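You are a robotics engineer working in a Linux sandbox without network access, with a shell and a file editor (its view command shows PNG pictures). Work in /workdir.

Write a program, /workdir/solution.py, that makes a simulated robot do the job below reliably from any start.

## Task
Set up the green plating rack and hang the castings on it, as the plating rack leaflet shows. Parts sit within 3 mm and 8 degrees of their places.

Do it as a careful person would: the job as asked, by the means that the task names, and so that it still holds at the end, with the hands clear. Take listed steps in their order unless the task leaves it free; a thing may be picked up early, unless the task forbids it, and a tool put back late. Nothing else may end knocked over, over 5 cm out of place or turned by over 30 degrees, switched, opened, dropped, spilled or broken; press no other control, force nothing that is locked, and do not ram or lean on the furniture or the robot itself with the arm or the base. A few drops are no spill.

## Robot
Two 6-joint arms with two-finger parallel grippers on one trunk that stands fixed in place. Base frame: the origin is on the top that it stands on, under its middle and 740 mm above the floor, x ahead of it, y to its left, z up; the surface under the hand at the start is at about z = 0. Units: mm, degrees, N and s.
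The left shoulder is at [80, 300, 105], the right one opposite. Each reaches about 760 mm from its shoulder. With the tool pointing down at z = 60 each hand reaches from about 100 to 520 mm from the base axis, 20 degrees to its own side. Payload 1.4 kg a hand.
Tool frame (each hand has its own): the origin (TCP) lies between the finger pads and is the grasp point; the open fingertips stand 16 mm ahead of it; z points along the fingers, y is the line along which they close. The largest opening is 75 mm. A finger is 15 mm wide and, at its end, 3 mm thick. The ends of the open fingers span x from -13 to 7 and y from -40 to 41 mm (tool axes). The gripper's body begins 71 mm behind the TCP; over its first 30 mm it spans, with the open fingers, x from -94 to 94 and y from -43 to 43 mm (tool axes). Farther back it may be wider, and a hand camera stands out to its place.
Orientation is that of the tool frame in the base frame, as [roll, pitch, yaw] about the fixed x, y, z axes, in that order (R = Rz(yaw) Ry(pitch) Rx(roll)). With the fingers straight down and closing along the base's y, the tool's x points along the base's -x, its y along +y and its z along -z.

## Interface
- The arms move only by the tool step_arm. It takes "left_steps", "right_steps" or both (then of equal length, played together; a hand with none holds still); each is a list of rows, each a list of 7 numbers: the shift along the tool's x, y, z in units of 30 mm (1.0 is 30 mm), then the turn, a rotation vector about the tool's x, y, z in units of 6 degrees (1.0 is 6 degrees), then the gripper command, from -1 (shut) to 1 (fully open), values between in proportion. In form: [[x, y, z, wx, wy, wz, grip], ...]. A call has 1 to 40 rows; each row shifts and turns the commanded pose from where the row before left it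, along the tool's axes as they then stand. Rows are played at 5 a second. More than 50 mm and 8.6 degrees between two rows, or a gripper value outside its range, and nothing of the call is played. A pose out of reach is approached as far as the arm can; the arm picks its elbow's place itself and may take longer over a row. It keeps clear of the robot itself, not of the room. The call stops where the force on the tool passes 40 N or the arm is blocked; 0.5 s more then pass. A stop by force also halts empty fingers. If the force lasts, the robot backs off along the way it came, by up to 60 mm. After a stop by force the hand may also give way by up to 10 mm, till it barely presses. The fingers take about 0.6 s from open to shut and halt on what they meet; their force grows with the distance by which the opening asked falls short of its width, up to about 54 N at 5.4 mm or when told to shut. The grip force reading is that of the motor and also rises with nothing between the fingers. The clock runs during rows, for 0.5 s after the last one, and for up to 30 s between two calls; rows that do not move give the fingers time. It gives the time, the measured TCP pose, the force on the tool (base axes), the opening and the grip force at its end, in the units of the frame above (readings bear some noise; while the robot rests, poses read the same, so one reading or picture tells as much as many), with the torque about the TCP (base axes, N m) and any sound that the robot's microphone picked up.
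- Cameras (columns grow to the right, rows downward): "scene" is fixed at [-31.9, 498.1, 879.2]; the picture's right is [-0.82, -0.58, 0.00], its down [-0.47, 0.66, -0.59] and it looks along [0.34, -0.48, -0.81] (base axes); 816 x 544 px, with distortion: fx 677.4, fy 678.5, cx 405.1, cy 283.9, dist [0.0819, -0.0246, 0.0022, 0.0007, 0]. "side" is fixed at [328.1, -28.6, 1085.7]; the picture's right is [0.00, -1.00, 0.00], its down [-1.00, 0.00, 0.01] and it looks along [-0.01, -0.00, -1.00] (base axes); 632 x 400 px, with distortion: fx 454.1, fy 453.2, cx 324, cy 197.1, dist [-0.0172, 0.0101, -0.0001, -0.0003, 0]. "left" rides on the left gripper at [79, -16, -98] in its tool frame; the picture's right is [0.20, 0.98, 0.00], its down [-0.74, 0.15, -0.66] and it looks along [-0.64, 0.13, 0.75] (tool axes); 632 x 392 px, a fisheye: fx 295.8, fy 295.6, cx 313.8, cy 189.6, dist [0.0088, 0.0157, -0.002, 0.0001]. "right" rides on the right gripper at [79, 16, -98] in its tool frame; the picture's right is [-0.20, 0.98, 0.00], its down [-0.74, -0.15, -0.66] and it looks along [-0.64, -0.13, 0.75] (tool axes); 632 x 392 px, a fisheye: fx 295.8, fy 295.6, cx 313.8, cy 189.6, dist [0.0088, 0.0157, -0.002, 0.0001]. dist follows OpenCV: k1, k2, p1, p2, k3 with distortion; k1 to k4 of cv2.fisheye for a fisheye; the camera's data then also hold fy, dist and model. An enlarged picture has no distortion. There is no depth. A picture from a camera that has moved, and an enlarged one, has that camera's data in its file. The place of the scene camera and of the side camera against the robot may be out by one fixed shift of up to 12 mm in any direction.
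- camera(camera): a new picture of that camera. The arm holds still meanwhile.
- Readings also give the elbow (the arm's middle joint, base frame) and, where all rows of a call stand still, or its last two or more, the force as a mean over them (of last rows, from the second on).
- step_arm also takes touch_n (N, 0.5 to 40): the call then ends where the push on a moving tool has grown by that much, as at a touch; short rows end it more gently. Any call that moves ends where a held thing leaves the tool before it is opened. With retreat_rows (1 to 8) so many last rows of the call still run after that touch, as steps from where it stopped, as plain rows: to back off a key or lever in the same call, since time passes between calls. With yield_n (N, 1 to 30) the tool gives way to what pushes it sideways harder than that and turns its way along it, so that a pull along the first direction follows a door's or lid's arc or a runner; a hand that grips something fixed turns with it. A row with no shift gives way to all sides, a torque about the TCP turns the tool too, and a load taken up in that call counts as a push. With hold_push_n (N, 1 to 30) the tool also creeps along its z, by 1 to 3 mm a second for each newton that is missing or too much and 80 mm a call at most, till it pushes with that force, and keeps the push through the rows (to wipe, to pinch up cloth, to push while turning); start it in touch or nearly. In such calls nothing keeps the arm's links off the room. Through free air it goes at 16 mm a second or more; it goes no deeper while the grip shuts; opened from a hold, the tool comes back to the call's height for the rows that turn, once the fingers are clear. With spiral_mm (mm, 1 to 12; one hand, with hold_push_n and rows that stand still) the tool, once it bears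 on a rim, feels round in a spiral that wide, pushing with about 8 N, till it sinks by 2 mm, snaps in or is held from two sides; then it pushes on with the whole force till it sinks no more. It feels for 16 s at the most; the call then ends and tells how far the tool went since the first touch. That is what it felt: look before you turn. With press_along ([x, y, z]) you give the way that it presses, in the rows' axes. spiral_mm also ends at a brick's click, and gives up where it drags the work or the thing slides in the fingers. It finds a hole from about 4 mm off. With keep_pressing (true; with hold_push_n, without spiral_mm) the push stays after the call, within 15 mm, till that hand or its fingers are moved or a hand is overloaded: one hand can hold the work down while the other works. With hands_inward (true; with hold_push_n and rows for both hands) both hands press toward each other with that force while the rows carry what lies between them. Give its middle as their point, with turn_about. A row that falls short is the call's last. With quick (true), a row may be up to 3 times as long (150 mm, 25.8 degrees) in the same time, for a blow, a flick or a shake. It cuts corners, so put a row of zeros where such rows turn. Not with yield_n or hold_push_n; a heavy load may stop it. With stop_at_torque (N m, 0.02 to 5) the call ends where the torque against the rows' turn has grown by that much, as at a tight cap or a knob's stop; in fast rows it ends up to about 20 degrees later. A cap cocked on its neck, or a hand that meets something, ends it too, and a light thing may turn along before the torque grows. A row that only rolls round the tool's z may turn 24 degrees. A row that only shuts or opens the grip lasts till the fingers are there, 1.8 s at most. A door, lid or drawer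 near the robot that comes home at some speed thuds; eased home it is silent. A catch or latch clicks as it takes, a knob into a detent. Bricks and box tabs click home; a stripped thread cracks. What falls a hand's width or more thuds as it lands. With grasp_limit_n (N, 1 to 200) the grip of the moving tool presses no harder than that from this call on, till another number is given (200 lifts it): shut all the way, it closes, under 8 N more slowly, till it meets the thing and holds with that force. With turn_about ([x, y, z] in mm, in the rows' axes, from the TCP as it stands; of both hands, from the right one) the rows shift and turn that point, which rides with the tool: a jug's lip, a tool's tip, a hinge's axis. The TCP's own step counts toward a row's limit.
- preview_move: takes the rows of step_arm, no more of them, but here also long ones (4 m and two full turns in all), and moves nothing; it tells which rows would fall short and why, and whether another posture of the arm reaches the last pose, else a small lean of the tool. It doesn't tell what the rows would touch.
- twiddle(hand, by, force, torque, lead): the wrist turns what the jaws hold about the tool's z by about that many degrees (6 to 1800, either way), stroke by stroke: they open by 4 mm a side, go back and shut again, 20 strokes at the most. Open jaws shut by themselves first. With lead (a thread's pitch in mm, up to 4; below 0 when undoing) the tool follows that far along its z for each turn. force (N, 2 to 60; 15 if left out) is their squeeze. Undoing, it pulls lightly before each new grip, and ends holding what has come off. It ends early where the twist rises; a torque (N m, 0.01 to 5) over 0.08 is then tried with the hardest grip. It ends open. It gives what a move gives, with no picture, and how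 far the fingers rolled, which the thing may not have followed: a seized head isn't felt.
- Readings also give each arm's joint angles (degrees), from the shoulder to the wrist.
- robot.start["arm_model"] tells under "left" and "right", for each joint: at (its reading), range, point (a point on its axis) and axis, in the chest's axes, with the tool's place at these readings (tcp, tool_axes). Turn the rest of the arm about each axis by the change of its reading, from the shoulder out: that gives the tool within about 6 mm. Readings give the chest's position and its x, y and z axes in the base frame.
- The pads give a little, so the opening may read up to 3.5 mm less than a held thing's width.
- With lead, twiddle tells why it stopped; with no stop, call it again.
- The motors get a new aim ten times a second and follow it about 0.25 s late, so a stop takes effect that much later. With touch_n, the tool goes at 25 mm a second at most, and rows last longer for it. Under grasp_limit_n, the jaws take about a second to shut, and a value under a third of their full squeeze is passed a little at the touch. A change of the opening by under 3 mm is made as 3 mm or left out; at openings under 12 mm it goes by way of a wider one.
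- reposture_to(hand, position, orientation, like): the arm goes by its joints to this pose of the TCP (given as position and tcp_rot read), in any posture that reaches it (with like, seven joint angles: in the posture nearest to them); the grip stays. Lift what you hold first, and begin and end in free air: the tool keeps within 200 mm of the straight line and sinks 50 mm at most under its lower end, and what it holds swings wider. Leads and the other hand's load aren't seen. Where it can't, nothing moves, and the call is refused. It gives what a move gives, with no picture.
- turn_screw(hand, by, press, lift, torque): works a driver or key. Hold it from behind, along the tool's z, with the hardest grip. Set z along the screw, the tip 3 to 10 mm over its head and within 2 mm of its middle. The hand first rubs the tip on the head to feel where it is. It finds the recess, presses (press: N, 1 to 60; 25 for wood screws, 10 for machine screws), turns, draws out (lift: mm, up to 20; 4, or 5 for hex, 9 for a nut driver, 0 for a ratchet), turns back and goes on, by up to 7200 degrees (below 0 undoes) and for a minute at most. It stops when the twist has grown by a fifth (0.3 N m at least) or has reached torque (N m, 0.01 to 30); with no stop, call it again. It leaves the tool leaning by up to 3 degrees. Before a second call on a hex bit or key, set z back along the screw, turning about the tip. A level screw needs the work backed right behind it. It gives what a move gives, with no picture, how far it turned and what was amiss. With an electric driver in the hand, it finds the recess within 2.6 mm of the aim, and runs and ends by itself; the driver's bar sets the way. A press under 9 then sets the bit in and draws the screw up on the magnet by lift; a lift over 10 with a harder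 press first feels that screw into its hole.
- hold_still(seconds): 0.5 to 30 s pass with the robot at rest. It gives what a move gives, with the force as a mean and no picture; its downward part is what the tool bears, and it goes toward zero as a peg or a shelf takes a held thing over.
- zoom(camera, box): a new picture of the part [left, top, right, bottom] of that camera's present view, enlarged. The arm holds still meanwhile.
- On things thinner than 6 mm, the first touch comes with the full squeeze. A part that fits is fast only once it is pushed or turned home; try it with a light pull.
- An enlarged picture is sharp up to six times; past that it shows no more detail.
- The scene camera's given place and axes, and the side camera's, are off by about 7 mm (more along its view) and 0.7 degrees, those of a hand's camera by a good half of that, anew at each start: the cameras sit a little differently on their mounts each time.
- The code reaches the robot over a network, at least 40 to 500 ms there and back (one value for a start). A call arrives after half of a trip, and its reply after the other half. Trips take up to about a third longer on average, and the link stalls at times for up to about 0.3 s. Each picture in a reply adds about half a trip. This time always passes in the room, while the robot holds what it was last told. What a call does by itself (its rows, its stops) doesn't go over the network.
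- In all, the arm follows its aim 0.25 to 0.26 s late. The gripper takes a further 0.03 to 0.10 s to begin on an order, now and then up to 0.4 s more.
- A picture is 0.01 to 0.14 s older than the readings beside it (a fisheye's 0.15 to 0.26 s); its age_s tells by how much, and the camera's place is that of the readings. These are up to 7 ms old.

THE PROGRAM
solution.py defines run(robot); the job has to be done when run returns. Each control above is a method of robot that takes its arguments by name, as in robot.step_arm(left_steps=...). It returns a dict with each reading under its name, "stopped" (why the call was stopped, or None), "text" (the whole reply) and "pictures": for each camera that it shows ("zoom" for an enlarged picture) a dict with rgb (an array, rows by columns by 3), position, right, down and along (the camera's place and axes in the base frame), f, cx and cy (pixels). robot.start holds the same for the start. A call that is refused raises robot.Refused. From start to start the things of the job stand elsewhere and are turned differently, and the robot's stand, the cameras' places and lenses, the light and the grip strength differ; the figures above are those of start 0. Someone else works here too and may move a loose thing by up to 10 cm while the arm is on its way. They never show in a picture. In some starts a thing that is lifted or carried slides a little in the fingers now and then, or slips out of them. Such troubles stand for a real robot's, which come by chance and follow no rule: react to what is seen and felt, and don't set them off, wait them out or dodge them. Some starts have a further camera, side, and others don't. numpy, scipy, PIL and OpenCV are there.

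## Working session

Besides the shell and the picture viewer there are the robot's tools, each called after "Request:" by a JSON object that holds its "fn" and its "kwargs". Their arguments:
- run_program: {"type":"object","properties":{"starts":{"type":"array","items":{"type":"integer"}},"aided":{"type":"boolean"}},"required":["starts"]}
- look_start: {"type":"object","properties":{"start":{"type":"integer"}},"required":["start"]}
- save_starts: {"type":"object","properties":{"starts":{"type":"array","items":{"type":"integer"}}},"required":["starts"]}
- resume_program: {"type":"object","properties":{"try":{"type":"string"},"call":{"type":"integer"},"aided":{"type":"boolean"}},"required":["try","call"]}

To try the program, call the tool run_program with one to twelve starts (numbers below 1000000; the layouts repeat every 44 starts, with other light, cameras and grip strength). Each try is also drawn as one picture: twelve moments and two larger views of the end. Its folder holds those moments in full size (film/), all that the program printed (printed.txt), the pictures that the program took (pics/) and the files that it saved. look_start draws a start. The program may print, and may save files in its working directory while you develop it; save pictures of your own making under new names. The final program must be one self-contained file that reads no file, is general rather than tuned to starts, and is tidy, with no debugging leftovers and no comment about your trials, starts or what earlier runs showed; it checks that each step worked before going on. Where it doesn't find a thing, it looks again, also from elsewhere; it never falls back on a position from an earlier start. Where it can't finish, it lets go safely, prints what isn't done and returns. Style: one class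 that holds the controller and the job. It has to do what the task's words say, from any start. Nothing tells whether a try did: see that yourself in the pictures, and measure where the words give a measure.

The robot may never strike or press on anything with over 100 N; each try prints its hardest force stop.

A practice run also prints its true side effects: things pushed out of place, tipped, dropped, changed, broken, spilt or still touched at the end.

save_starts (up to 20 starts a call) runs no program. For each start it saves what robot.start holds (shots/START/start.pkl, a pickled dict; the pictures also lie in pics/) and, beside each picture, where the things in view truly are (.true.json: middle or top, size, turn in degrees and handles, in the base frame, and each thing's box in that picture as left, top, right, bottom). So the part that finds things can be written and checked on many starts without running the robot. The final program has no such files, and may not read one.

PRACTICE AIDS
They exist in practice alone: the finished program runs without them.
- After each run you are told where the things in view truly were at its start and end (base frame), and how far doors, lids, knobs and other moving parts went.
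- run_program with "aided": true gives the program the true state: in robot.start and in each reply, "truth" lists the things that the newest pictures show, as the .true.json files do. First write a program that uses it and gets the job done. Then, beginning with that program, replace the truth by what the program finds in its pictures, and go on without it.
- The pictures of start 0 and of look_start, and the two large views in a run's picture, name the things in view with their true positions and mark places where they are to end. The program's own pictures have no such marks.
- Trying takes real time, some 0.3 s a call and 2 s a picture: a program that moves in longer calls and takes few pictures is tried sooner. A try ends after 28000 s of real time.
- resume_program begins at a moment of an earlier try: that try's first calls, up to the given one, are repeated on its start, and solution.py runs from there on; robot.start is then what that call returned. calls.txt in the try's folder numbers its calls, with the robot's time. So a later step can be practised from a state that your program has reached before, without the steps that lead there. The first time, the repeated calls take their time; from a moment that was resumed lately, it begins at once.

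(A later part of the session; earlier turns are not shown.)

```bash
cd /workdir && cp solution.py old/final_048.py && cat > t5.py <<'EOF'
NOSIDE=False;MAXBAD=14;ATTEMPTS=10
def main(j):
    for a in j.arms: j.attempt(j.raise_arm,a)
    j.get_ready()
    j.survey()
EOF
./mk.sh t5.py; cat src/dbg.txt | head -120
```

```text
2516 solution.py

# ---- development logging
import pickle,time,sys,traceback,os
np.set_printoptions(suppress=True,linewidth=200,precision=2)
LOG=open('log.txt','w');T0=time.time();D=Bag(near=0,tc=0,tm={},rack=None,n=0,calls=0,t=0,fits=[],obs=[],mv=[])
_print=print
def L(*a): _print(f'[{D.calls} {D.t:.0f}s/{time.time()-T0:.0f}]',*a,file=LOG,flush=True)
def print(*a): L('PRINT',*a,'CRASH '+traceback.format_exc() if isinstance(a[0],FAILED_MEASURES) else '')
class Spy:
    def __init__(s,r): s.r=r;s.start=r.start;s.Refused=r.Refused
    def __getattr__(s,n):
        def f(**k):
            t0=time.time();r=getattr(s.r,n)(**k);D.tm[n]=D.tm.get(n,0)+np.array([1,time.time()-t0]);D.calls+=1;D.t=r.get('t',D.t)
            for t in r.get('truth') or []:
                if 'frame' in t['name'] and D.rack and t!=D.rack: L('!! RACK MOVED',t['centre'],t['yaw'],t['tilt'])
            if r.get('truth'): D.tc=D.calls;D.truth=r['truth'];D.rack=next((t for t in D.truth if 'frame' in t['name']),D.rack)
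            if n!='zoom':
                D.last=r;ex=[l for l in r['text'].split('\n') if not l.startswith(('left_','right_','t:','chest','left joints','right joints','every row','stops so far'))]
                if ex: L('  text',n,ex)
            return r
        return f
_fit,_best=fit,best_fit
def rec(view,shape,r,hidden,guess,cov):
    who=next(n for i in range(2,9) if (n:=sys._getframe(i).f_code.co_name) not in('<genexpr>','tipped','likeliest','fit','best_fit'));k=next((k for k,s in [*SHAPES.items(),('cbar',CLOSE_UPS['bar'])] if s is shape),shape.colour);n=len(D.fits)
    L(f'  fit#{n} {who} {k} v{view.id}{view.name} sc {r.score:.2f} n{r.count}',twist(inv(guess)@r.pose) if cov is not None else np.r_[r.pose[:3,3],heading(r.pose)].round(1))
    D.fits.append(dict(v=view.id,kind=k,who=who,pose=r.pose,guess=guess,cov=cov,cam=view.pose.copy(),score=r.score,count=r.count,hidden=cv2.imencode('.png',hidden)[1]))
def fit(view,shape,guess,cov,hidden,*a,**k):
    r=_fit(view,shape,guess,cov,hidden,*a,**k)
    if 'start' not in k and sys._getframe(1).f_code.co_name!='remeasure': rec(view,shape,r,hidden,guess,cov)
    return r
def best_fit(view,shape,guesses,sig,hidden):
    r=_best(view,shape,guesses,sig,hidden);rec(view,shape,r,hidden,guesses,None);return r
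def truly(seat):
    if not D.rack or seat.kind=='hook': return ''
    S=frame(*D.rack['centre'][:2],rz=D.rack['yaw']+90)@seat.pose@frame(-11*(seat.kind=='bar'))
    c=[np.r_[apply(inv(S),t['centre']),(t['yaw']-D.rack['yaw']+90)%180-90,t.get('tilt',0)] for t in D.truth if t['name'].endswith(seat.kind)]
    return 'TRUE '+str(min(c,key=lambda e:norm(e[:3])).round(1)) if c else ''
class Dbg(PlatingRackJob):
    def take_view(s,*a):
        v=super().take_view(*a);v.id=D.n;D.n+=1
        D.obs.append(dict(name=v.name,jpg=cv2.imencode('.jpg',v.rgb,[1,90,cv2.IMWRITE_JPEG_SAMPLING_FACTOR,cv2.IMWRITE_JPEG_SAMPLING_FACTOR_444])[1],f=v.f,centre=v.centre,pose=v.pose,hidden=cv2.imencode('.png',v.hidden)[1],call=D.calls));return v
    def sight_rack(s,arm,*a):
        v=super().sight_rack(arm,*a);D.mv.append(('rack',arm.name,arm.q,arm.aim,arm.play,inv(s.rack.pose)@v.pose,arm.mount));L('  rack',s.errors[-3:],'trim',twist(arm.trim));return v
    def drive(s,arm,path,pace=30.,free=True):
        q0,a0=arm.q,arm.aim;super().drive(arm,path,pace,free);D.mv.append(('drive',arm.name,q0,a0,np.array(path),arm.aim,arm.q,pace,free))
    def settle(s,arm,target,about,tol,*a,**k):
        e=lambda:twist(inv(about)@s.tool_pose(arm)@inv(target)@about);e0=e();c=D.calls;super().settle(arm,target,about,tol,*a,**k);L('  settle',D.calls-c,e0.round(1),'->',e().round(1),'F',D.last[arm.name+'_force'])
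    def plan(s,seat):
        p=super().plan(seat)
        if p: L('  ->',p.arm.name,p.thing.pose[:3,3].round(),'grasp',twist(p.grasp.pose).round(),'via',p.via is not None and (p.via[:3,3].round(),round(heading(p.via))),round(p.cost,1))
        return p
    def inspect(s,arm,seat):
        super().inspect(arm,seat);seat.kind in RADIUS or not seat.thing or L('  MISS',seat.kind,(inv(seat.pose)@seat.thing.on_rack)[:3,3].round(1),np.round(s.seat_miss(seat),1),'yaw %.0f'%((heading(seat.thing.on_rack)+90)%180-90),truly(seat))
    def set_grip(s,arm,o): super().set_grip(arm,o);L('  grip',o,arm.opening,truly(D.seat) if o and s.busy and D.near else '')
    def bring(s,arm,p,*a,**k):
        r=super().bring(arm,p,*a,**k);D.near=1;D.lm=(s.held_miss(arm,p).round(1),truly(D.seat))
        if not r: L('  BLOCKED',*D.lm,'F',D.last[arm.name+'_force'])
        return r
    def touch_down(s,arm,t):
        r=super().touch_down(arm,t);L('  TOUCH %.1f'%r,twist(inv(t)@s.tool_pose(arm)).round(1),'F',D.last[arm.name+'_force']);return r
    def let_go(s,arm):
        if D.near: L('  before',*D.lm)
        super().let_go(arm)
    def remeasure(s,t,views):
        r=super().remeasure(t,views);t.sc=r.score
        for v in views: D.fits.append(dict(v=v.id,kind=t.kind,who='review',pose=r.pose,guess=t.pose,cov=None,cam=v.pose.copy(),score=r.score,count=r.count,hidden=cv2.imencode('.png',s.masked_for(v,t))[1]))
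        return r
    def review(s):
        super().review()
        if D.tc<D.calls-2: s.set_grip(s.arms[0],s.arms[0].grip)
        for t in s.seats:
            if t.thing and (t.kind==D.seat.kind or not s.is_done(t)): L('  REVIEW',t.kind,(inv(t.pose)@t.thing.on_rack)[:3,3].round(1),'%.0f'%s.seat_miss(t)[1],'yaw %.0f s%.2f'%((heading(t.thing.on_rack)+90)%180-90,t.thing.sc),truly(t))
    def sight_at_rack(s,arm,t,*a):
        r=super().sight_at_rack(arm,t,*a)
        if arm.held: L('  seen',r,(inv(D.seat.pose)@inv(s.rack.pose)@t.pose)[:3,3].round(1),truly(D.seat))
        return r
    def sight_part(s,arm,t,*a):
        r=super().sight_part(arm,t,*a);c=[x['centre']+[x['yaw'],x.get('tilt',0)] for x in getattr(D,'truth',[]) if x['name'].endswith(t.kind)]
        if c: L('  is',min(c,key=lambda x:norm(x[:3]-t.pose[:3,3])))
        return r
    def correct_arm(s,arm,a,b):
        t=s.tool_pose(arm);super().correct_arm(arm,a,b);L('  CORRECT',arm.name,b.round(),(b-a).round(1),(apply(s.tool_pose(arm)@inv(t),a)-a).round(1))
    def work_on(s,seat):
        D.seat=seat;D.near=0;super().work_on(seat)
    def recover(s):
        D.bad=getattr(D,'bad',0)+1
        if D.bad>MAXBAD or sum(len(a.bumps) for a in s.arms)>4: raise KeyError('enough')
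        super().recover()
    def dump(s):
        st={k:v for k,v in vars(s).items() if k not in('robot','lenses')}
        for v in s.overviews: v.cache={}
        for k in range(0,len(D.obs),200): pickle.dump(D.obs[k:k+200],open(f'obs{k:04d}.pkl','wb'))
        pickle.dump(dict(fits=D.fits,mv=D.mv,st=st,truth=getattr(D,'truth',None)),open('dbg.pkl','wb'))
def traced(name):
    f=getattr(Dbg,name)
    def g(s,*a,**k):
        L(name,*[getattr(x,'name',None) or getattr(x,'kind','') for x in a if isinstance(x,Bag)])
        try: return f(s,*a,**k)
        except Setback as e: L('!!',name,e);raise
    setattr(Dbg,name,g)
for n in('find_rack','calibrate_arm','survey','travel','pick','seat_part','set_down','recover','plan','inspect','turn_hook','take_out','shift_casting','review','look_closer'):
    if hasattr(Dbg,n): traced(n)
def run(robot):
    if NOSIDE: robot.start['pictures'].pop('side',None)
    j=Dbg(Spy(robot))
    try: main(j)
    except Exception: L(traceback.format_exc());_print(traceback.format_exc()[-90:])
    finally: L('TIME',D.tm);j.dump();sys.stdout.write(' '.join(f'{s.kind[0]}{"%.1f/%.0f"%j.seat_miss(s) if s.thing else "-"}' for s in j.seats))
```

Request:
{"fn": "run_program", "kwargs": {"starts": [42], "aided": true}}

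```text
start 42: the program ran to its end; ended at 123 s after 56 calls; force stops 0; side effects: none; picture: runs/049_start42/film.png
truly, at the start (base frame, mm): plating rack frame middle [381.0, 78.0, 108.0], turned -90.0 degrees; pronged bar middle [337.0, 258.0, 9.0], turned 7.0 degrees; pronged bar middle [369.0, 325.0, 9.0], turned 0.0 degrees; pronged bar middle [448.0, 393.0, 9.0], turned 8.0 degrees; cast ring middle [138.0, -159.0, 12.0], turned -41.0 degrees; cast ring middle [196.0, -235.0, 12.0], turned -156.0 degrees; cast ring middle [159.0, -9.0, 12.0], turned -161.0 degrees; cast ring middle [427.0, -335.0, 12.0], turned 31.0 degrees; cast medium hoop middle [290.0, -147.0, 20.0], turned -90.0 degrees; cast medium hoop middle [330.0, -147.0, 20.0], turned -90.0 degrees; cast medium hoop middle [370.0, -147.0, 20.0], turned -90.0 degrees; cast medium hoop middle [410.0, -147.0, 20.0], turned -90.0 degrees; cast large hoop middle [290.0, -91.0, 23.0], turned -90.0 degrees; cast large hoop middle [330.0, -91.0, 23.0], turned -90.0 degrees; cast large hoop middle [370.0, -91.0, 23.0], turned -90.0 degrees; cast large hoop middle [410.0, -91.0, 23.0], turned -90.0 degrees
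truly, at the end (base frame, mm): plating rack frame middle [381.0, 78.0, 108.0], turned -90.0 degrees; pronged bar middle [337.0, 258.0, 9.0], turned 7.0 degrees; pronged bar middle [369.0, 325.0, 9.0], turned 0.0 degrees; pronged bar middle [448.0, 393.0, 9.0], turned 8.0 degrees; cast ring middle [138.0, -159.0, 12.0], turned -41.0 degrees; cast ring middle [196.0, -235.0, 12.0], turned -156.0 degrees; cast ring middle [159.0, -9.0, 12.0], turned -161.0 degrees; cast ring middle [427.0, -335.0, 12.0], turned 31.0 degrees; cast medium hoop middle [290.0, -147.0, 20.0], turned -90.0 degrees; cast medium hoop middle [330.0, -147.0, 20.0], turned -90.0 degrees; cast medium hoop middle [370.0, -147.0, 20.0], turned -90.0 degrees; cast medium hoop middle [410.0, -147.0, 20.0], turned -90.0 degrees; cast large hoop middle [290.0, -91.0, 23.0], turned -90.0 degrees; cast large hoop middle [330.0, -91.0, 23.0], turned -90.0 degrees; cast large hoop middle [370.0, -91.0, 23.0], turned -90.0 degrees; cast large hoop middle [410.0, -91.0, 23.0], turned -90.0 degrees
b- b- b- r- r- r- r- m- m- m- m- l- l- l- l- h- h-
```

```bash
cd /workdir && grep -v "fit#" runs/049_start42/log.txt | cut -c1-200 | head -60; cat > a46.py <<'EOF'
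from v import *
D=load(sys.argv[1]);j=job(D)
for m in D['mv']:
    if m[0]=='drive': print(m[1],m[2].round(),'->',m[4].round().tolist())
print(j.walls.round(2));print([a.bumps for a in j.arms])
for a in j.arms:
    for q in a.bumps:
        b=j.body_balls(a,q,j.tool_pose(a,q),75,0);k=np.argmax(abs(b[:,1])+b[:,3]);print(b[k].round())
EOF
python3 a46.py 49.42; python3 v.py s700 r49.42 map
```

```text
[8 13s/13] find_rack
[8 13s/13] travel left
[11 18s/19] calibrate_arm left
[11 18s/19] travel left
[14 26s/26]   rack [380.81  74.24  -1.72] trim [ 0.08  0.21 -0.25  0.02 -0.01 -0.04]
[14 26s/26] travel left
[16 31s/30]   rack [386.17  74.27  -1.11] trim [ 0.05  0.15  0.11 -0.05 -0.02 -0.04]
[16 31s/30] travel left
[18 38s/35]   rack [388.48  73.21  -1.14] trim [ 0.15 -0.11  0.06 -0.11  0.09  0.15]
[18 38s/35] travel left
[20 46s/41]   rack [388.5   73.07  -1.21] trim [ 0.04  0.07 -0.08 -0.01 -0.03 -0.05]
[20 46s/41] travel left
[22 52s/47]   rack [388.29  71.39  -1.51] trim [ 0.15 -0.25 -0.21  0.01 -0.   -0.03]
[22 52s/47] travel left
[23 58s/50] calibrate_arm right
[23 58s/50] travel right
[26 62s/55]   rack [386.78  70.29  -1.83] trim [ 0.07 -0.6  -0.56  0.04 -0.01  0.02]
[26 62s/55] travel right
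[28 69s/60]   rack [385.28  66.98  -2.12] trim [-0.16 -0.13 -0.14  0.03 -0.03  0.03]
[28 69s/60] travel right
[30 74s/64]   rack [385.32  67.43  -2.12] trim [ 0.   -0.13 -0.11  0.03 -0.    0.01]
[30 74s/64] travel right
[33 86s/72]   rack [385.34  67.39  -2.13] trim [ 0.    0.06 -0.07  0.   -0.   -0.04]
[33 86s/72] travel right
[35 92s/77]   rack [385.21  67.35  -2.15] trim [-0.02  0.16  0.18 -0.07  0.01  0.03]
[35 92s/77] travel right
[36 97s/80] travel left
[37 101s/83] travel right
[38 106s/86]   text step_arm ['the right forearm leant on something, up to 33 N', 'stopped in row 19 (right hand): the arm was blocked; the commanded pose is now the measured one']
[38 106s/86] !! travel the right arm stopped: stopped in row 19 (right hand): the arm was blocked; the commanded pose is now the measured one
[38 106s/86] PRINT the right arm stopped: stopped in row 19 (right hand): the arm was blocked; the commanded pose is now the measured one 
[40 106s/88] survey
[40 106s/88] travel right
[42 111s/91]   text step_arm ['the right forearm leant on something, up to 42 N', 'hardest press of base, trunk or arm so far: 38 N', 'stopped in row 6 (right hand): the arm was blocked (forearm on so
[42 111s/91] !! travel the right arm stopped: stopped in row 6 (right hand): the arm was blocked (forearm on something outside); the commanded pose is now the measured one
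[42 111s/91] PRINT the right arm stopped: stopped in row 6 (right hand): the arm was blocked (forearm on something outside); the commanded pose is now the measured one 
[56 111s/110] TIME {'reposture_to': array([3.  , 2.56]), 'zoom': array([34.  , 39.77]), 'step_arm': array([19.  , 58.58])}
left [-1. 25. 76. 79.  1. -1.] -> [[-1.0, 3.0, 76.0, 79.0, 1.0, -1.0], [0.0, -25.0, 95.0, 80.0, 0.0, 0.0], [0.0, -25.0, 110.0, 80.0, 0.0, 0.0]]
right [ 0. 26. 74. 82. -1.  1.] -> [[0.0, 4.0, 74.0, 82.0, -1.0, 1.0], [0.0, -25.0, 95.0, 80.0, 0.0, 0.0], [0.0, -25.0, 110.0, 80.0, 0.0, 0.0]]
left [  0. -25. 110.  80.   0.  -0.] -> [[45.0, -25.0, 110.0, 80.0, 0.0, 0.0]]
left [ 45. -25. 110.  80.  -1.   0.] -> [[7.0, -19.0, 107.0, 78.0, 30.0, 32.0]]
left [  6. -19. 107.  77.  30.  32.] -> [[-66.0, -16.0, 103.0, 70.0, -17.0, -69.0]]
left [-66. -16. 103.  70. -17. -69.] -> [[-57.0, -6.0, 100.0, 55.0, -33.0, 53.0]]
left [-56.  -6. 100.  55. -32.  53.] -> [[-26.0, -11.0, 109.0, 51.0, 32.0, -37.0]]
left [-26. -11. 109.  51.  32. -37.] -> [[-53.0, 8.0, 75.0, 81.0, -33.0, 10.0]]
left [-53.   8.  75.  81. -32.  10.] -> [[7.0, -25.0, 110.0, 80.0, 0.0, 0.0]]
right [  0. -25. 110.  80.  -0.  -0.] -> [[27.0, -18.0, 97.0, 71.0, -3.0, -28.0]]
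right [ 28. -18.  97.  71.  -3. -28.] -> [[75.0, -13.0, 108.0, 51.0, 25.0, 79.0]]
right [ 75. -13. 108.  51.  25.  79.] -> [[21.0, -13.0, 94.0, 79.0, -44.0, 76.0]]
right [ 21. -14.  94.  80. -43.  75.] -> [[75.0, -13.0, 94.0, 68.0, 41.0, -77.0]]
right [ 75. -13.  93.  68.  41. -77.] -> [[70.0, -21.0, 120.0, 44.0, 38.0, 6.0]]
right [ 70. -21. 120.  44.  38.   6.] -> [[6.0, -25.0, 110.0, 80.0, 0.0, 0.0]]
left [  7. -25. 110.  80.  -0.  -0.] -> [[60.0, -25.0, 110.0, 80.0, 0.0, 0.0]]
[[  -0.   -1. -448.]]
[[], [array([ 46.56, -31.64,  96.05,  72.39, -15.78,   8.99]), array([ 47.69, -31.27,  97.02,  75.29, -10.89,   5.8 ])]]
[ -21. -386.  330.   50.]
[ -19. -387.  331.   50.]
```

View /workdir/m.png

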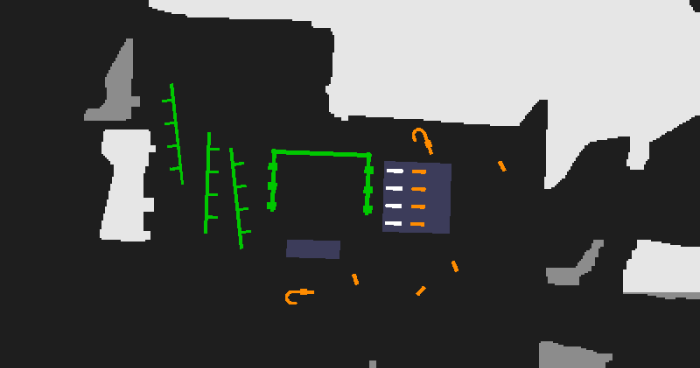

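```bash
cd /workdir && cat src/p0.py | sed -n 1,125p; grep -n "def link_balls" -A22 src/p1.py; cat >> a46.py <<'EOF'
a=j.arms[1];q=a.bumps[0];a.bumps=[]
print(j.body_balls(a,q,j.tool_pose(a,q),75,0)[-30:].round())
for qq in (q,PARKED,PARKED+[45,0,0,0,0,0],PARKED+[90,0,0,0,0,0],PARKED+[-15,0,0,0,0,0]): print(j.gaps_at(a,qq,j.robot_balls([j.arms[0]]),True).round()[:6])
EOF
python3 a46.py 49.42 | tail -36
```

```text
"""Sets up the plating rack: three bars, twelve castings and two hooks.

Every thing is found by fitting the outline of its shape to enlarged pictures.  The rack's frame doubles as the
gauge by which the arms and the cameras are calibrated.  Lengths are in mm, angles in degrees, poses are 4 x 4.
"""
import functools
import itertools
from types import SimpleNamespace as Bag

import cv2
import numpy as np
from numpy.linalg import inv, norm
from scipy import ndimage
from scipy.sparse.csgraph import dijkstra
from scipy.spatial import ConvexHull
from scipy.spatial.distance import cdist
from scipy.spatial.transform import Rotation

# ---------------------------------------------------------------- poses and kinematics

UP = np.array([0., 0., 1.])
JOINTS = [((60, 300, 104.9), 2), ((20, 0, 0), 1), ((0, 0, 264), 1), ((-60, 0, 245), 1), ((0, 0, 74), 0),
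          ((0, 0, 0), 2)]  # each joint's offset from the one before, and its axis
TCP = np.array([44, 0, 166.27])
LOWEST = np.array([-148., -88, 25, -88, -84, -118])
HIGHEST = np.array([148., 118, 175, 88, 84, 118])


def unit(v):
    v = np.asarray(v, float)
    return v / (norm(v, axis=-1, keepdims=True) + 1e-12)


def frame(x=0., y=0., z=0., rx=0., ry=0., rz=0.):
    """The pose with this position and rotation vector."""
    pose = np.eye(4)
    pose[:3, :3] = cv2.Rodrigues(np.radians([rx, ry, rz]))[0]
    pose[:3, 3] = x, y, z
    return pose


def twist(pose):
    """The six numbers from which frame() makes this pose."""
    return np.r_[pose[:3, 3], np.degrees(cv2.Rodrigues(pose[:3, :3].copy())[0].ravel())]


def apply(pose, points):
    return np.asarray(points, float) @ pose[:3, :3].T + pose[:3, 3]


def heading(pose):
    return np.degrees(np.arctan2(pose[1, 0], pose[0, 0]))


def carrier(about):
    """Takes a small motion from the frame `about` into the frame in which that is given."""
    carry = np.kron(np.eye(2), about[:3, :3])
    carry[:3, 3:] = np.radians(np.cross(about[:3, 3], about[:3, :3].T).T)
    return carry


def spread(sigmas, about=np.eye(4)):
    """The covariance of a small motion whose six parts are independent in the frame `about`."""
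    return carrier(about) @ np.diag(np.square(sigmas)) @ carrier(about).T


def chain(side, q):
    """The frames of the six joints and of the tool."""
    pose, frames = np.eye(4), []
    for (offset, axis), angle in zip(JOINTS, np.radians(q)):
        step, a, b = np.eye(4), (axis + 1) % 3, (axis + 2) % 3
        step[a, a] = step[b, b] = np.cos(angle)
        step[b, a], step[a, b] = np.sin(angle), -np.sin(angle)
        step[:3, 3] = offset[0], side * offset[1], offset[2]
        pose = pose @ step
        frames.append(pose)
    tool = pose.copy()
    tool[:3, 3] = apply(pose, TCP)
    return np.array(frames + [tool])


def joint_axes(frames):
    return np.array([pose[:3, axis] for pose, (_, axis) in zip(frames, JOINTS)])


def jacobian(frames, point):
    """Shift of `point` and turn of the tool, in base axes, for a degree of each joint."""
    axes = joint_axes(frames)
    return np.vstack([np.radians(np.cross(axes, point - frames[:6, :3, 3])).T, axes.T])


def gravity(frames):
    """The rough torque (N m) that the arm's own weight puts on each joint."""
    at = frames[:6, :3, 3]
    masses = np.array([0, 1.4, 1., .8, 0, .8])
    centres = np.vstack([(at[:5] + at[1:]) / 2, apply(frames[5], [3, 0, 70])])
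    levers = np.einsum('jk,jkc->jc', np.triu(np.tile(masses, (6, 1))), centres[None] - at[:, None])
    return 9.81e-3 * (np.cross(UP, levers) * joint_axes(frames)).sum(1)


def angles_for(side, pose):
    """The joint angles for one tool pose or a stack of them; NaN where it is out of reach."""
    axes = pose[..., :3, :3]
    wrist = pose[..., :3, 3] - axes @ TCP - np.multiply(JOINTS[0][0], [1, side, 1])
    swing = np.arctan2(wrist[..., 1], wrist[..., 0])
    cos, sin = np.cos(swing)[..., None], np.sin(swing)[..., None]
    out, across = cos * axes[..., 0, :] + sin * axes[..., 1, :], cos * axes[..., 1, :] - sin * axes[..., 0, :]
    pitch = np.arctan2(out[..., 2], axes[..., 2, 2]) % (2 * np.pi)
    reach = np.hypot(wrist[..., 0], wrist[..., 1]) - 20 - 74 * np.sin(pitch)
    height = wrist[..., 2] - 74 * np.cos(pitch)
    upper, fore = 264, np.hypot(60, 245)
    bend = (reach ** 2 + height ** 2 - upper ** 2 - fore ** 2) / (2 * upper * fore)
    bend = np.arccos(np.where(abs(bend) <= 1, bend, np.nan))
    shoulder = np.arctan2(reach, height) - np.arctan2(fore * np.sin(bend), upper + fore * np.cos(bend))
    elbow = bend + np.arctan2(60, 245)
    return np.degrees(np.stack([swing, shoulder, elbow, pitch - shoulder - elbow,
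                                -np.arcsin(np.clip(across[..., 2], -1, 1)),
                                np.arctan2(across[..., 0], across[..., 1])], -1))


def leeway(q):
    """How many degrees are left to the nearest joint limit, or until the wrist nears the first joint's axis."""
    wrist = 20 + np.sin(np.radians(np.cumsum(q[..., 1:4], -1) - [0, 14, 0])) @ [264, 252, 74]
    return np.nan_to_num(np.minimum(np.minimum(q - LOWEST, HIGHEST - q).min(-1), (wrist - 50) / 5), nan=-99.)

165:def link_balls(frames):
166-    """Balls that cover an arm from its foot to its wrist, and the motor that stands out there."""
167-    at = frames[:, :3, 3]
168-    spine = [at[0] * [1, 1, .4], at[1], at[2], apply(frames[2], [-60, 0, 50]), at[3], at[4]]
169-    return np.array([[*(a + (b - a) * k), 50] for a, b in zip(spine, spine[1:])
170-                     for k in np.linspace(0, 1, 2 + int(norm(b - a) / 45))]
171-                    + [[*apply(frames[4], [-out, 0, 0]), 43] for out in (42, 68)])
172-
173-
174-def box_distance(points, half):
175-    outside = abs(points) - half
176-    return norm(np.maximum(outside, 0), axis=-1) + np.minimum(outside.max(-1), 0)
177-
178-
179-def gap_to(shape, pose, balls, enough):
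180-    """The least distance from the balls to a shape, or `enough` where it is more."""
181-    points = (balls[:, :3] - pose[:3, 3]) @ pose[:3, :3]
182-    near = box_distance(points - shape.middle, shape.half) - balls[:, 3] < enough + shape.half.max() / 5
183-    if not near.any():
184-        return enough
185-    local = points[near] @ shape.box_poses[:, :3, :3].transpose(0, 2, 1) + shape.box_poses[:, None, :3, 3]
186-    sizes = shape.box_sizes[:, None]
187-    return min(enough, (box_distance(local, sizes[..., :3]) - sizes[..., 3] - balls[near, 3]).min())
[ -19. -387.  331.   50.]
[[ 131. -199.  369.   16.]
 [ 119. -203.  358.   16.]
 [ 108. -208.  347.   16.]
 [  96. -212.  336.   16.]
 [  84. -217.  324.   16.]
 [  69. -223.  311.   24.]
 [  60. -300.   42.   50.]
 [  67. -293.   73.   50.]
 [  74. -285.  105.   50.]
 [  74. -285.  105.   50.]
 [  58. -302.  142.   50.]
 [  42. -319.  180.   50.]
 [  26. -336.  217.   50.]
 [  10. -353.  255.   50.]
 [  -6. -369.  292.   50.]
 [ -21. -386.  330.   50.]
 [ -21. -386.  330.   50.]
 [ -15. -379.  368.   50.]
 [  -8. -372.  405.   50.]
 [  -8. -372.  405.   50.]
 [  16. -347.  422.   50.]
 [  40. -321.  439.   50.]
 [  64. -295.  456.   50.]
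 [  88. -270.  473.   50.]
 [ 113. -244.  490.   50.]
 [ 113. -244.  490.   50.]
 [ 130. -226.  463.   50.]
 [ 147. -208.  436.   50.]
 [ 169. -185.  464.   43.]
 [ 182. -172.  482.   43.]]
[ 16. -18.  16.  16.  16.  16.]
[16. 16. 16. 16. 16. 16.]
[16.  3. 16. 16. 16. 16.]
[ 16. -24.  16.  16.  16.  16.]
[16.  8. 16. 16. 16. 16.]
```

```bash
cd /workdir && cat v.py | head -70; grep -n "def table_and_clutter" -A32 src/p2.py; grep -l "map_walls" a*.py
```

```text
"""v.py run fit-numbers... | who=NAME | view=N | map"""
from dv import *
def rundir(r):
    a=str(r).split('.');return glob.glob(f'/workdir/runs/{int(a[0]):03d}_'+('start'+a[1] if a[1:] else '*'))[0]
def load(r):
    D=pickle.load(open(rundir(r)+'/dbg.pkl','rb'))
    if 'obs' not in D: D['obs']=[o for p in sorted(glob.glob(rundir(r)+'/obs*.pkl')) for o in pickle.load(open(p,'rb'))]
    return D
def fitview(D,n):
    f=D['fits'][n];v=getview(D,f['v']);v.pose=f['cam'];return f,v,cv2.imdecode(f['hidden'],0),{**SHAPES,'cbar':CLOSE_UPS['bar']}.get(f['kind']) or (hand_shape(75.) if f['kind']=='dark' else SHAPES['frame'])
def fitim(D,n,S):
    f,v,h,sh=fitview(D,n);return over(v,[(sh,f['pose'])],S,hidden=h,txt=f"#{n} {f['who']} {f['score']:.2f}")
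def getview(D,i):
    o=D['obs'][i];return Bag(name=o['name'],rgb=cv2.imdecode(o['jpg'],1),f=o['f'],centre=o['centre'],pose=o['pose'],cache={},hidden=cv2.imdecode(o['hidden'],0),id=i)
def job(D):
    j=object.__new__(PlatingRackJob);vars(j).update(D['st']);return j
def mapim(j,z=2):
    d=j.clutter_depth;im=np.dstack([(d>0)*np.where(j.clutter_tall,200,110)+30]*3).astype(np.uint8);im=cv2.resize(im,None,fx=z,fy=z,interpolation=0)
    for t in j.things:
        for H in apply(t.pose,SHAPES[t.kind].hulls): cv2.fillConvexPoly(im,cv2.convexHull(((H[:,:2]-MAP_LOW)[:,::-1]/MAP_CELL*z).astype(np.int32)),{'green':(0,200,0),'pale':(90,60,60),'silver':(255,255,255)}.get(SHAPES[t.kind].colour,(0,140,255)))
    return im[::-1,::-1].copy()
if __name__=='__main__':
    ims=[];S=400;N=4
    for a in sys.argv[1:]:
        if a[0]=='r' and a[1].isdigit(): D=load(a[1:])
        elif a[0]=='s' and a[1:].isdigit(): S=int(a[1:]);N=1600//S
        elif a=='map': m=mapim(job(D));ims.append(cv2.resize(m,None,fx=S/800,fy=S/800,interpolation=cv2.INTER_AREA))
        elif a[0]=='v': ims.append(over(getview(D,int(a[1:])),[],S,txt=a))
        else:
            F=[int(a)] if a.isdigit() else range(*map(int,a.split(':'))) if ':' in a else [n for n,f in enumerate(D['fits']) if a in f['who']+' '+f['kind']]
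            ims+=[fitim(D,n,S) for n in F]
    show(ims,min(N,len(ims)))
def fullview(r,D,i,pxmm,T=None,cam=None):
    o=D['obs'][i];p=sorted(glob.glob(rundir(r)+'/pics/*zoom*.png'),key=lambda s:int(s.split('/')[-1].split('_')[0]))[i];rgb=cv2.imread(p)[...,::-1];v=getview(D,i);k=rgb.shape[1]/v.rgb.shape[1];J=json.load(open(p[:-4]+'.json'))
    k=min(1,pxmm*norm(T[:3,3]-cam[:3,3])/J['f']);w=mkview(dict(J,rgb=np.ascontiguousarray(rgb)),cam,k);w.hidden=cv2.resize(v.hidden,w.rgb.shape[1::-1],interpolation=0);w.name=v.name;return w
298:def table_and_clutter(view):
299-    """The pixels that show the bare table, something light or coloured on it, and plain surfaces of another colour."""
300-    tints = np.dstack([tint(view, 'pale'), 4 * tint(view, 'copper'), tint(view, 'green')])
301-    smooth = cv2.GaussianBlur(tints, (0, 0), 1.)
302-    slope = np.sqrt((cv2.Sobel(smooth, -1, 1, 0) ** 2 + cv2.Sobel(smooth, -1, 0, 1) ** 2).sum(-1)) / 8
303-    near = (paint(view, [CORNERS * [180, 380, 0] + [270, 0, 0]]) > 0) & (view.hidden == 0)
304-    calm = (slope < max(.011, 1.8 * np.median(slope[near]))) & (view.hidden == 0)
305-    off = smooth - np.median(smooth[near & calm], 0)
306-    light, colour = off[..., 0], norm(off[..., 1:], axis=-1)
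307-    labels, count = ndimage.label(ndimage.binary_opening(calm & (colour < .13) & (abs(light) < .42), np.ones((5, 5))))
308-    typical = np.bincount(labels[(light > -.15) & (colour < .06)], minlength=count + 1)
309-    table = (typical > 80) & (typical > .25 * np.bincount(labels.ravel()))
310-    bare = ndimage.binary_dilation(table[labels] & (labels > 0), iterations=2)
311-    return bare, ~bare & ((light > -.1) | (colour > .1) & (light > -.35)), calm & (colour > .1)
312-
313-
314-def blobs(view, mask, height):
315-    """The patches of a mask as they would lie at that height: middle, heading, length, width and mean colour."""
316-    count, labels, stats, _ = cv2.connectedComponentsWithStats(
317-        cv2.morphologyEx(mask.astype(np.uint8), cv2.MORPH_CLOSE, np.ones((3, 3), np.uint8)))
318-    for label in range(1, count):
319-        if stats[label, cv2.CC_STAT_AREA] < 20:
320-            continue
321-        rows, columns = np.nonzero(labels == label)
322-        rays = np.c_[np.c_[columns, rows] - view.centre, np.full(len(rows), view.f)] @ view.pose[:3, :3].T
323-        if (unit(rays)[:, 2] > -.3).any():
324-            continue
325-        spots = view.pose[:2, 3] + rays[:, :2] * (height - view.pose[2, 3]) / rays[:, 2:]
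326-        middle, sides, angle = cv2.minAreaRect(spots.astype(np.float32))
327-        yield Bag(middle=np.r_[middle, height], heading=angle + 90 * (sides[1] > sides[0]), length=max(sides),
328-                  width=min(sides), rgb=view.rgb[rows, columns].mean(0))
329-
```

```bash
cd /workdir && cat > a47.py <<'EOF'
from v import *
D=load(sys.argv[1]);j=job(D);ims=[]
ov=[i for i,o in enumerate(D['obs']) if o['name'] in('scene','side') and o['f']<700];print(ov)
j.overviews=[]
for i in ov[:len(j.fixed)]:
    w=getview(D,i);w.bare,w.taken,w.plain=table_and_clutter(w);j.overviews.append(w)
    im=w.rgb[...,::-1].copy();im[w.bare,1]=200;im[w.plain,2]=255;im[w.hidden>0,0]=200;ims.append(cv2.resize(im,(700,460)))
j.map_walls();print(j.walls);show(ims,2)
EOF
python3 a47.py 49.42
```

```text
[3, 4, 21]
[]
```

View /workdir/m.png

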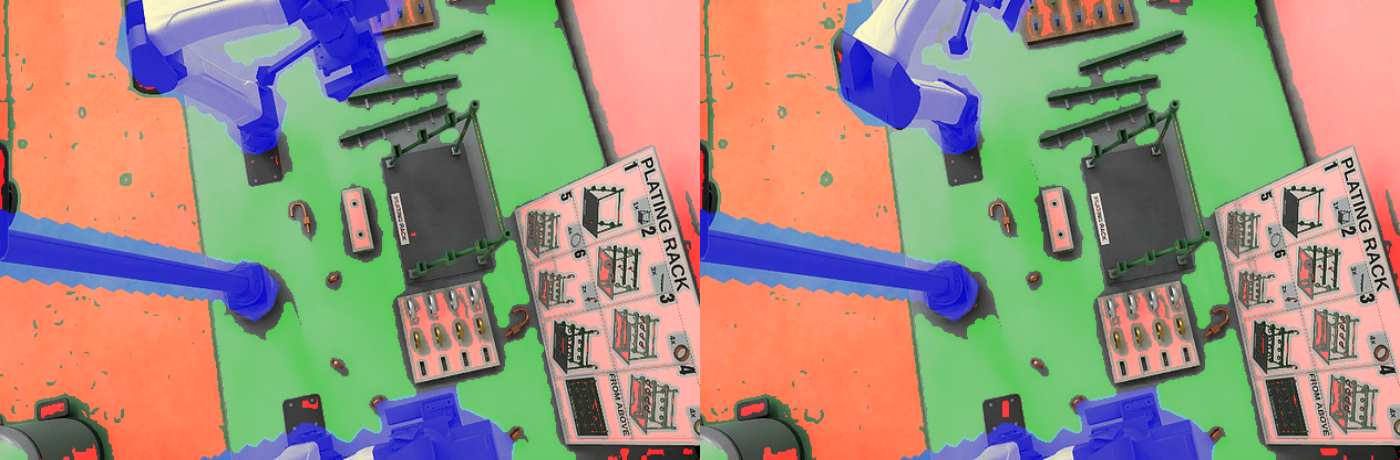

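```bash
cd /workdir && sed -i "s/o\['f'\]<700/o['f']<800/" a47.py && cat >> a47.py <<'EOF'
bare = ndimage.binary_opening(j.seen_cells(view.bare for view in j.overviews), np.ones((5, 5)))
plain = ndimage.binary_opening(j.seen_cells(view.plain for view in j.overviews), np.ones((13, 13)))
sides = ConvexHull(np.vstack([HOME_GROUND, MAP_CELLS[bare][:, :2]])).equations
beyond = MAP_CELLS[..., :2] @ sides[:, :2].T + sides[:, 2]
strips = np.where(abs(beyond.max(-1) - 90) < 80, beyond.argmax(-1), -1)
for k in range(len(sides)): print(sides[k].round(2),plain[strips == k].sum(),(strips == k).sum())
m=np.dstack([(strips>=0)*120,bare*200,plain*255]).astype(np.uint8)[::-1,::-1];ims[1]=cv2.resize(m,(700,460));show(ims,2)
EOF
python3 a47.py 49.42
```

```text
[2, 3, 4, 20, 21]
[[   0.85   -0.52 -661.67]
 [   0.     -1.   -424.  ]]
[  -1.    0. -260.] 0 0
[   1.   -0. -736.] 0 1256
[  -0.22    0.97 -492.68] 0 4820
[  -0.4     0.91 -457.18] 0 459
[   0.85   -0.52 -661.67] 220 1041
[   0.    1. -616.] 0 516
[   0.52    0.85 -784.67] 0 3149
[  -0.14   -0.99 -417.51] 0 0
[  -0.11   -0.99 -417.87] 0 326
[   0.   -1. -424.] 477 2042
[  -0.01   -1.   -420.02] 0 3716
[   0.94   -0.34 -656.8 ] 0 273
[   0.93   -0.37 -644.73] 0 4270
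```

View /workdir/m.png

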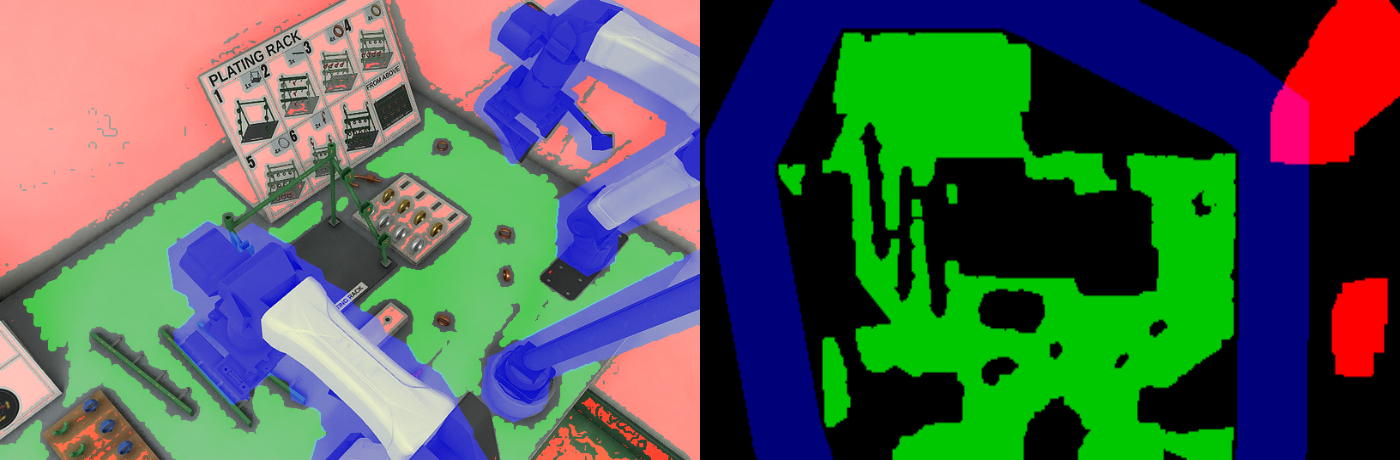

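Request:
{"fn": "save_starts", "kwargs": {"starts": [32,33,34,35,36,37,38,39,40,41,42,43]}}

```text
shots/32: start.pkl, pics/000_scene.true.json, pics/000_right.true.json, pics/000_left.true.json, pics/000_side.true.json
shots/33: start.pkl, pics/000_scene.true.json, pics/000_right.true.json, pics/000_left.true.json, pics/000_side.true.json
shots/34: start.pkl, pics/000_scene.true.json, pics/000_right.true.json, pics/000_left.true.json, pics/000_side.true.json
shots/35: start.pkl, pics/000_scene.true.json, pics/000_right.true.json, pics/000_left.true.json, pics/000_side.true.json
shots/36: start.pkl, pics/000_scene.true.json, pics/000_right.true.json, pics/000_left.true.json, pics/000_side.true.json
shots/37: start.pkl, pics/000_scene.true.json, pics/000_right.true.json, pics/000_left.true.json, pics/000_side.true.json
shots/38: start.pkl, pics/000_scene.true.json, pics/000_right.true.json, pics/000_left.true.json, pics/000_side.true.json
shots/39: start.pkl, pics/000_scene.true.json, pics/000_right.true.json, pics/000_left.true.json, pics/000_side.true.json
shots/40: start.pkl, pics/000_scene.true.json, pics/000_right.true.json, pics/000_left.true.json, pics/000_side.true.json
shots/41: start.pkl, pics/000_scene.true.json, pics/000_right.true.json, pics/000_left.true.json, pics/000_side.true.json
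shots/42: start.pkl, pics/000_scene.true.json, pics/000_right.true.json, pics/000_left.true.json, pics/000_side.true.json
shots/43: start.pkl, pics/000_scene.true.json, pics/000_right.true.json, pics/000_left.true.json, pics/000_side.true.json
```

```bash
cd /workdir && ls shots | sort -n | tr '\n' ' '; cat > a48.py <<'EOF'
from v import *
ims=[]
for s in range(44):
    S=pickle.load(open(f'shots/{s}/start.pkl','rb'));im=cv2.resize(S['pictures']['scene']['rgb'][...,::-1],(224,150),interpolation=cv2.INTER_AREA)
    cv2.putText(im,str(s)+'T'*('side' in S['pictures']),(2,14),0,.5,(0,255,255),1);ims.append(im)
show(ims,8)
EOF
python3 a48.py
```

```text
0 1 2 3 4 5 6 7 8 9 10 11 12 13 14 15 16 17 18 19 20 21 22 23 24 25 26 27 28 29 30 31 32 33 34 35 36 37 38 39 40 41 42 43 45 57 90 102 135 147 180 192 237 282 327 372 445 886 4407 8808 44009 88010 440011 880012 
```

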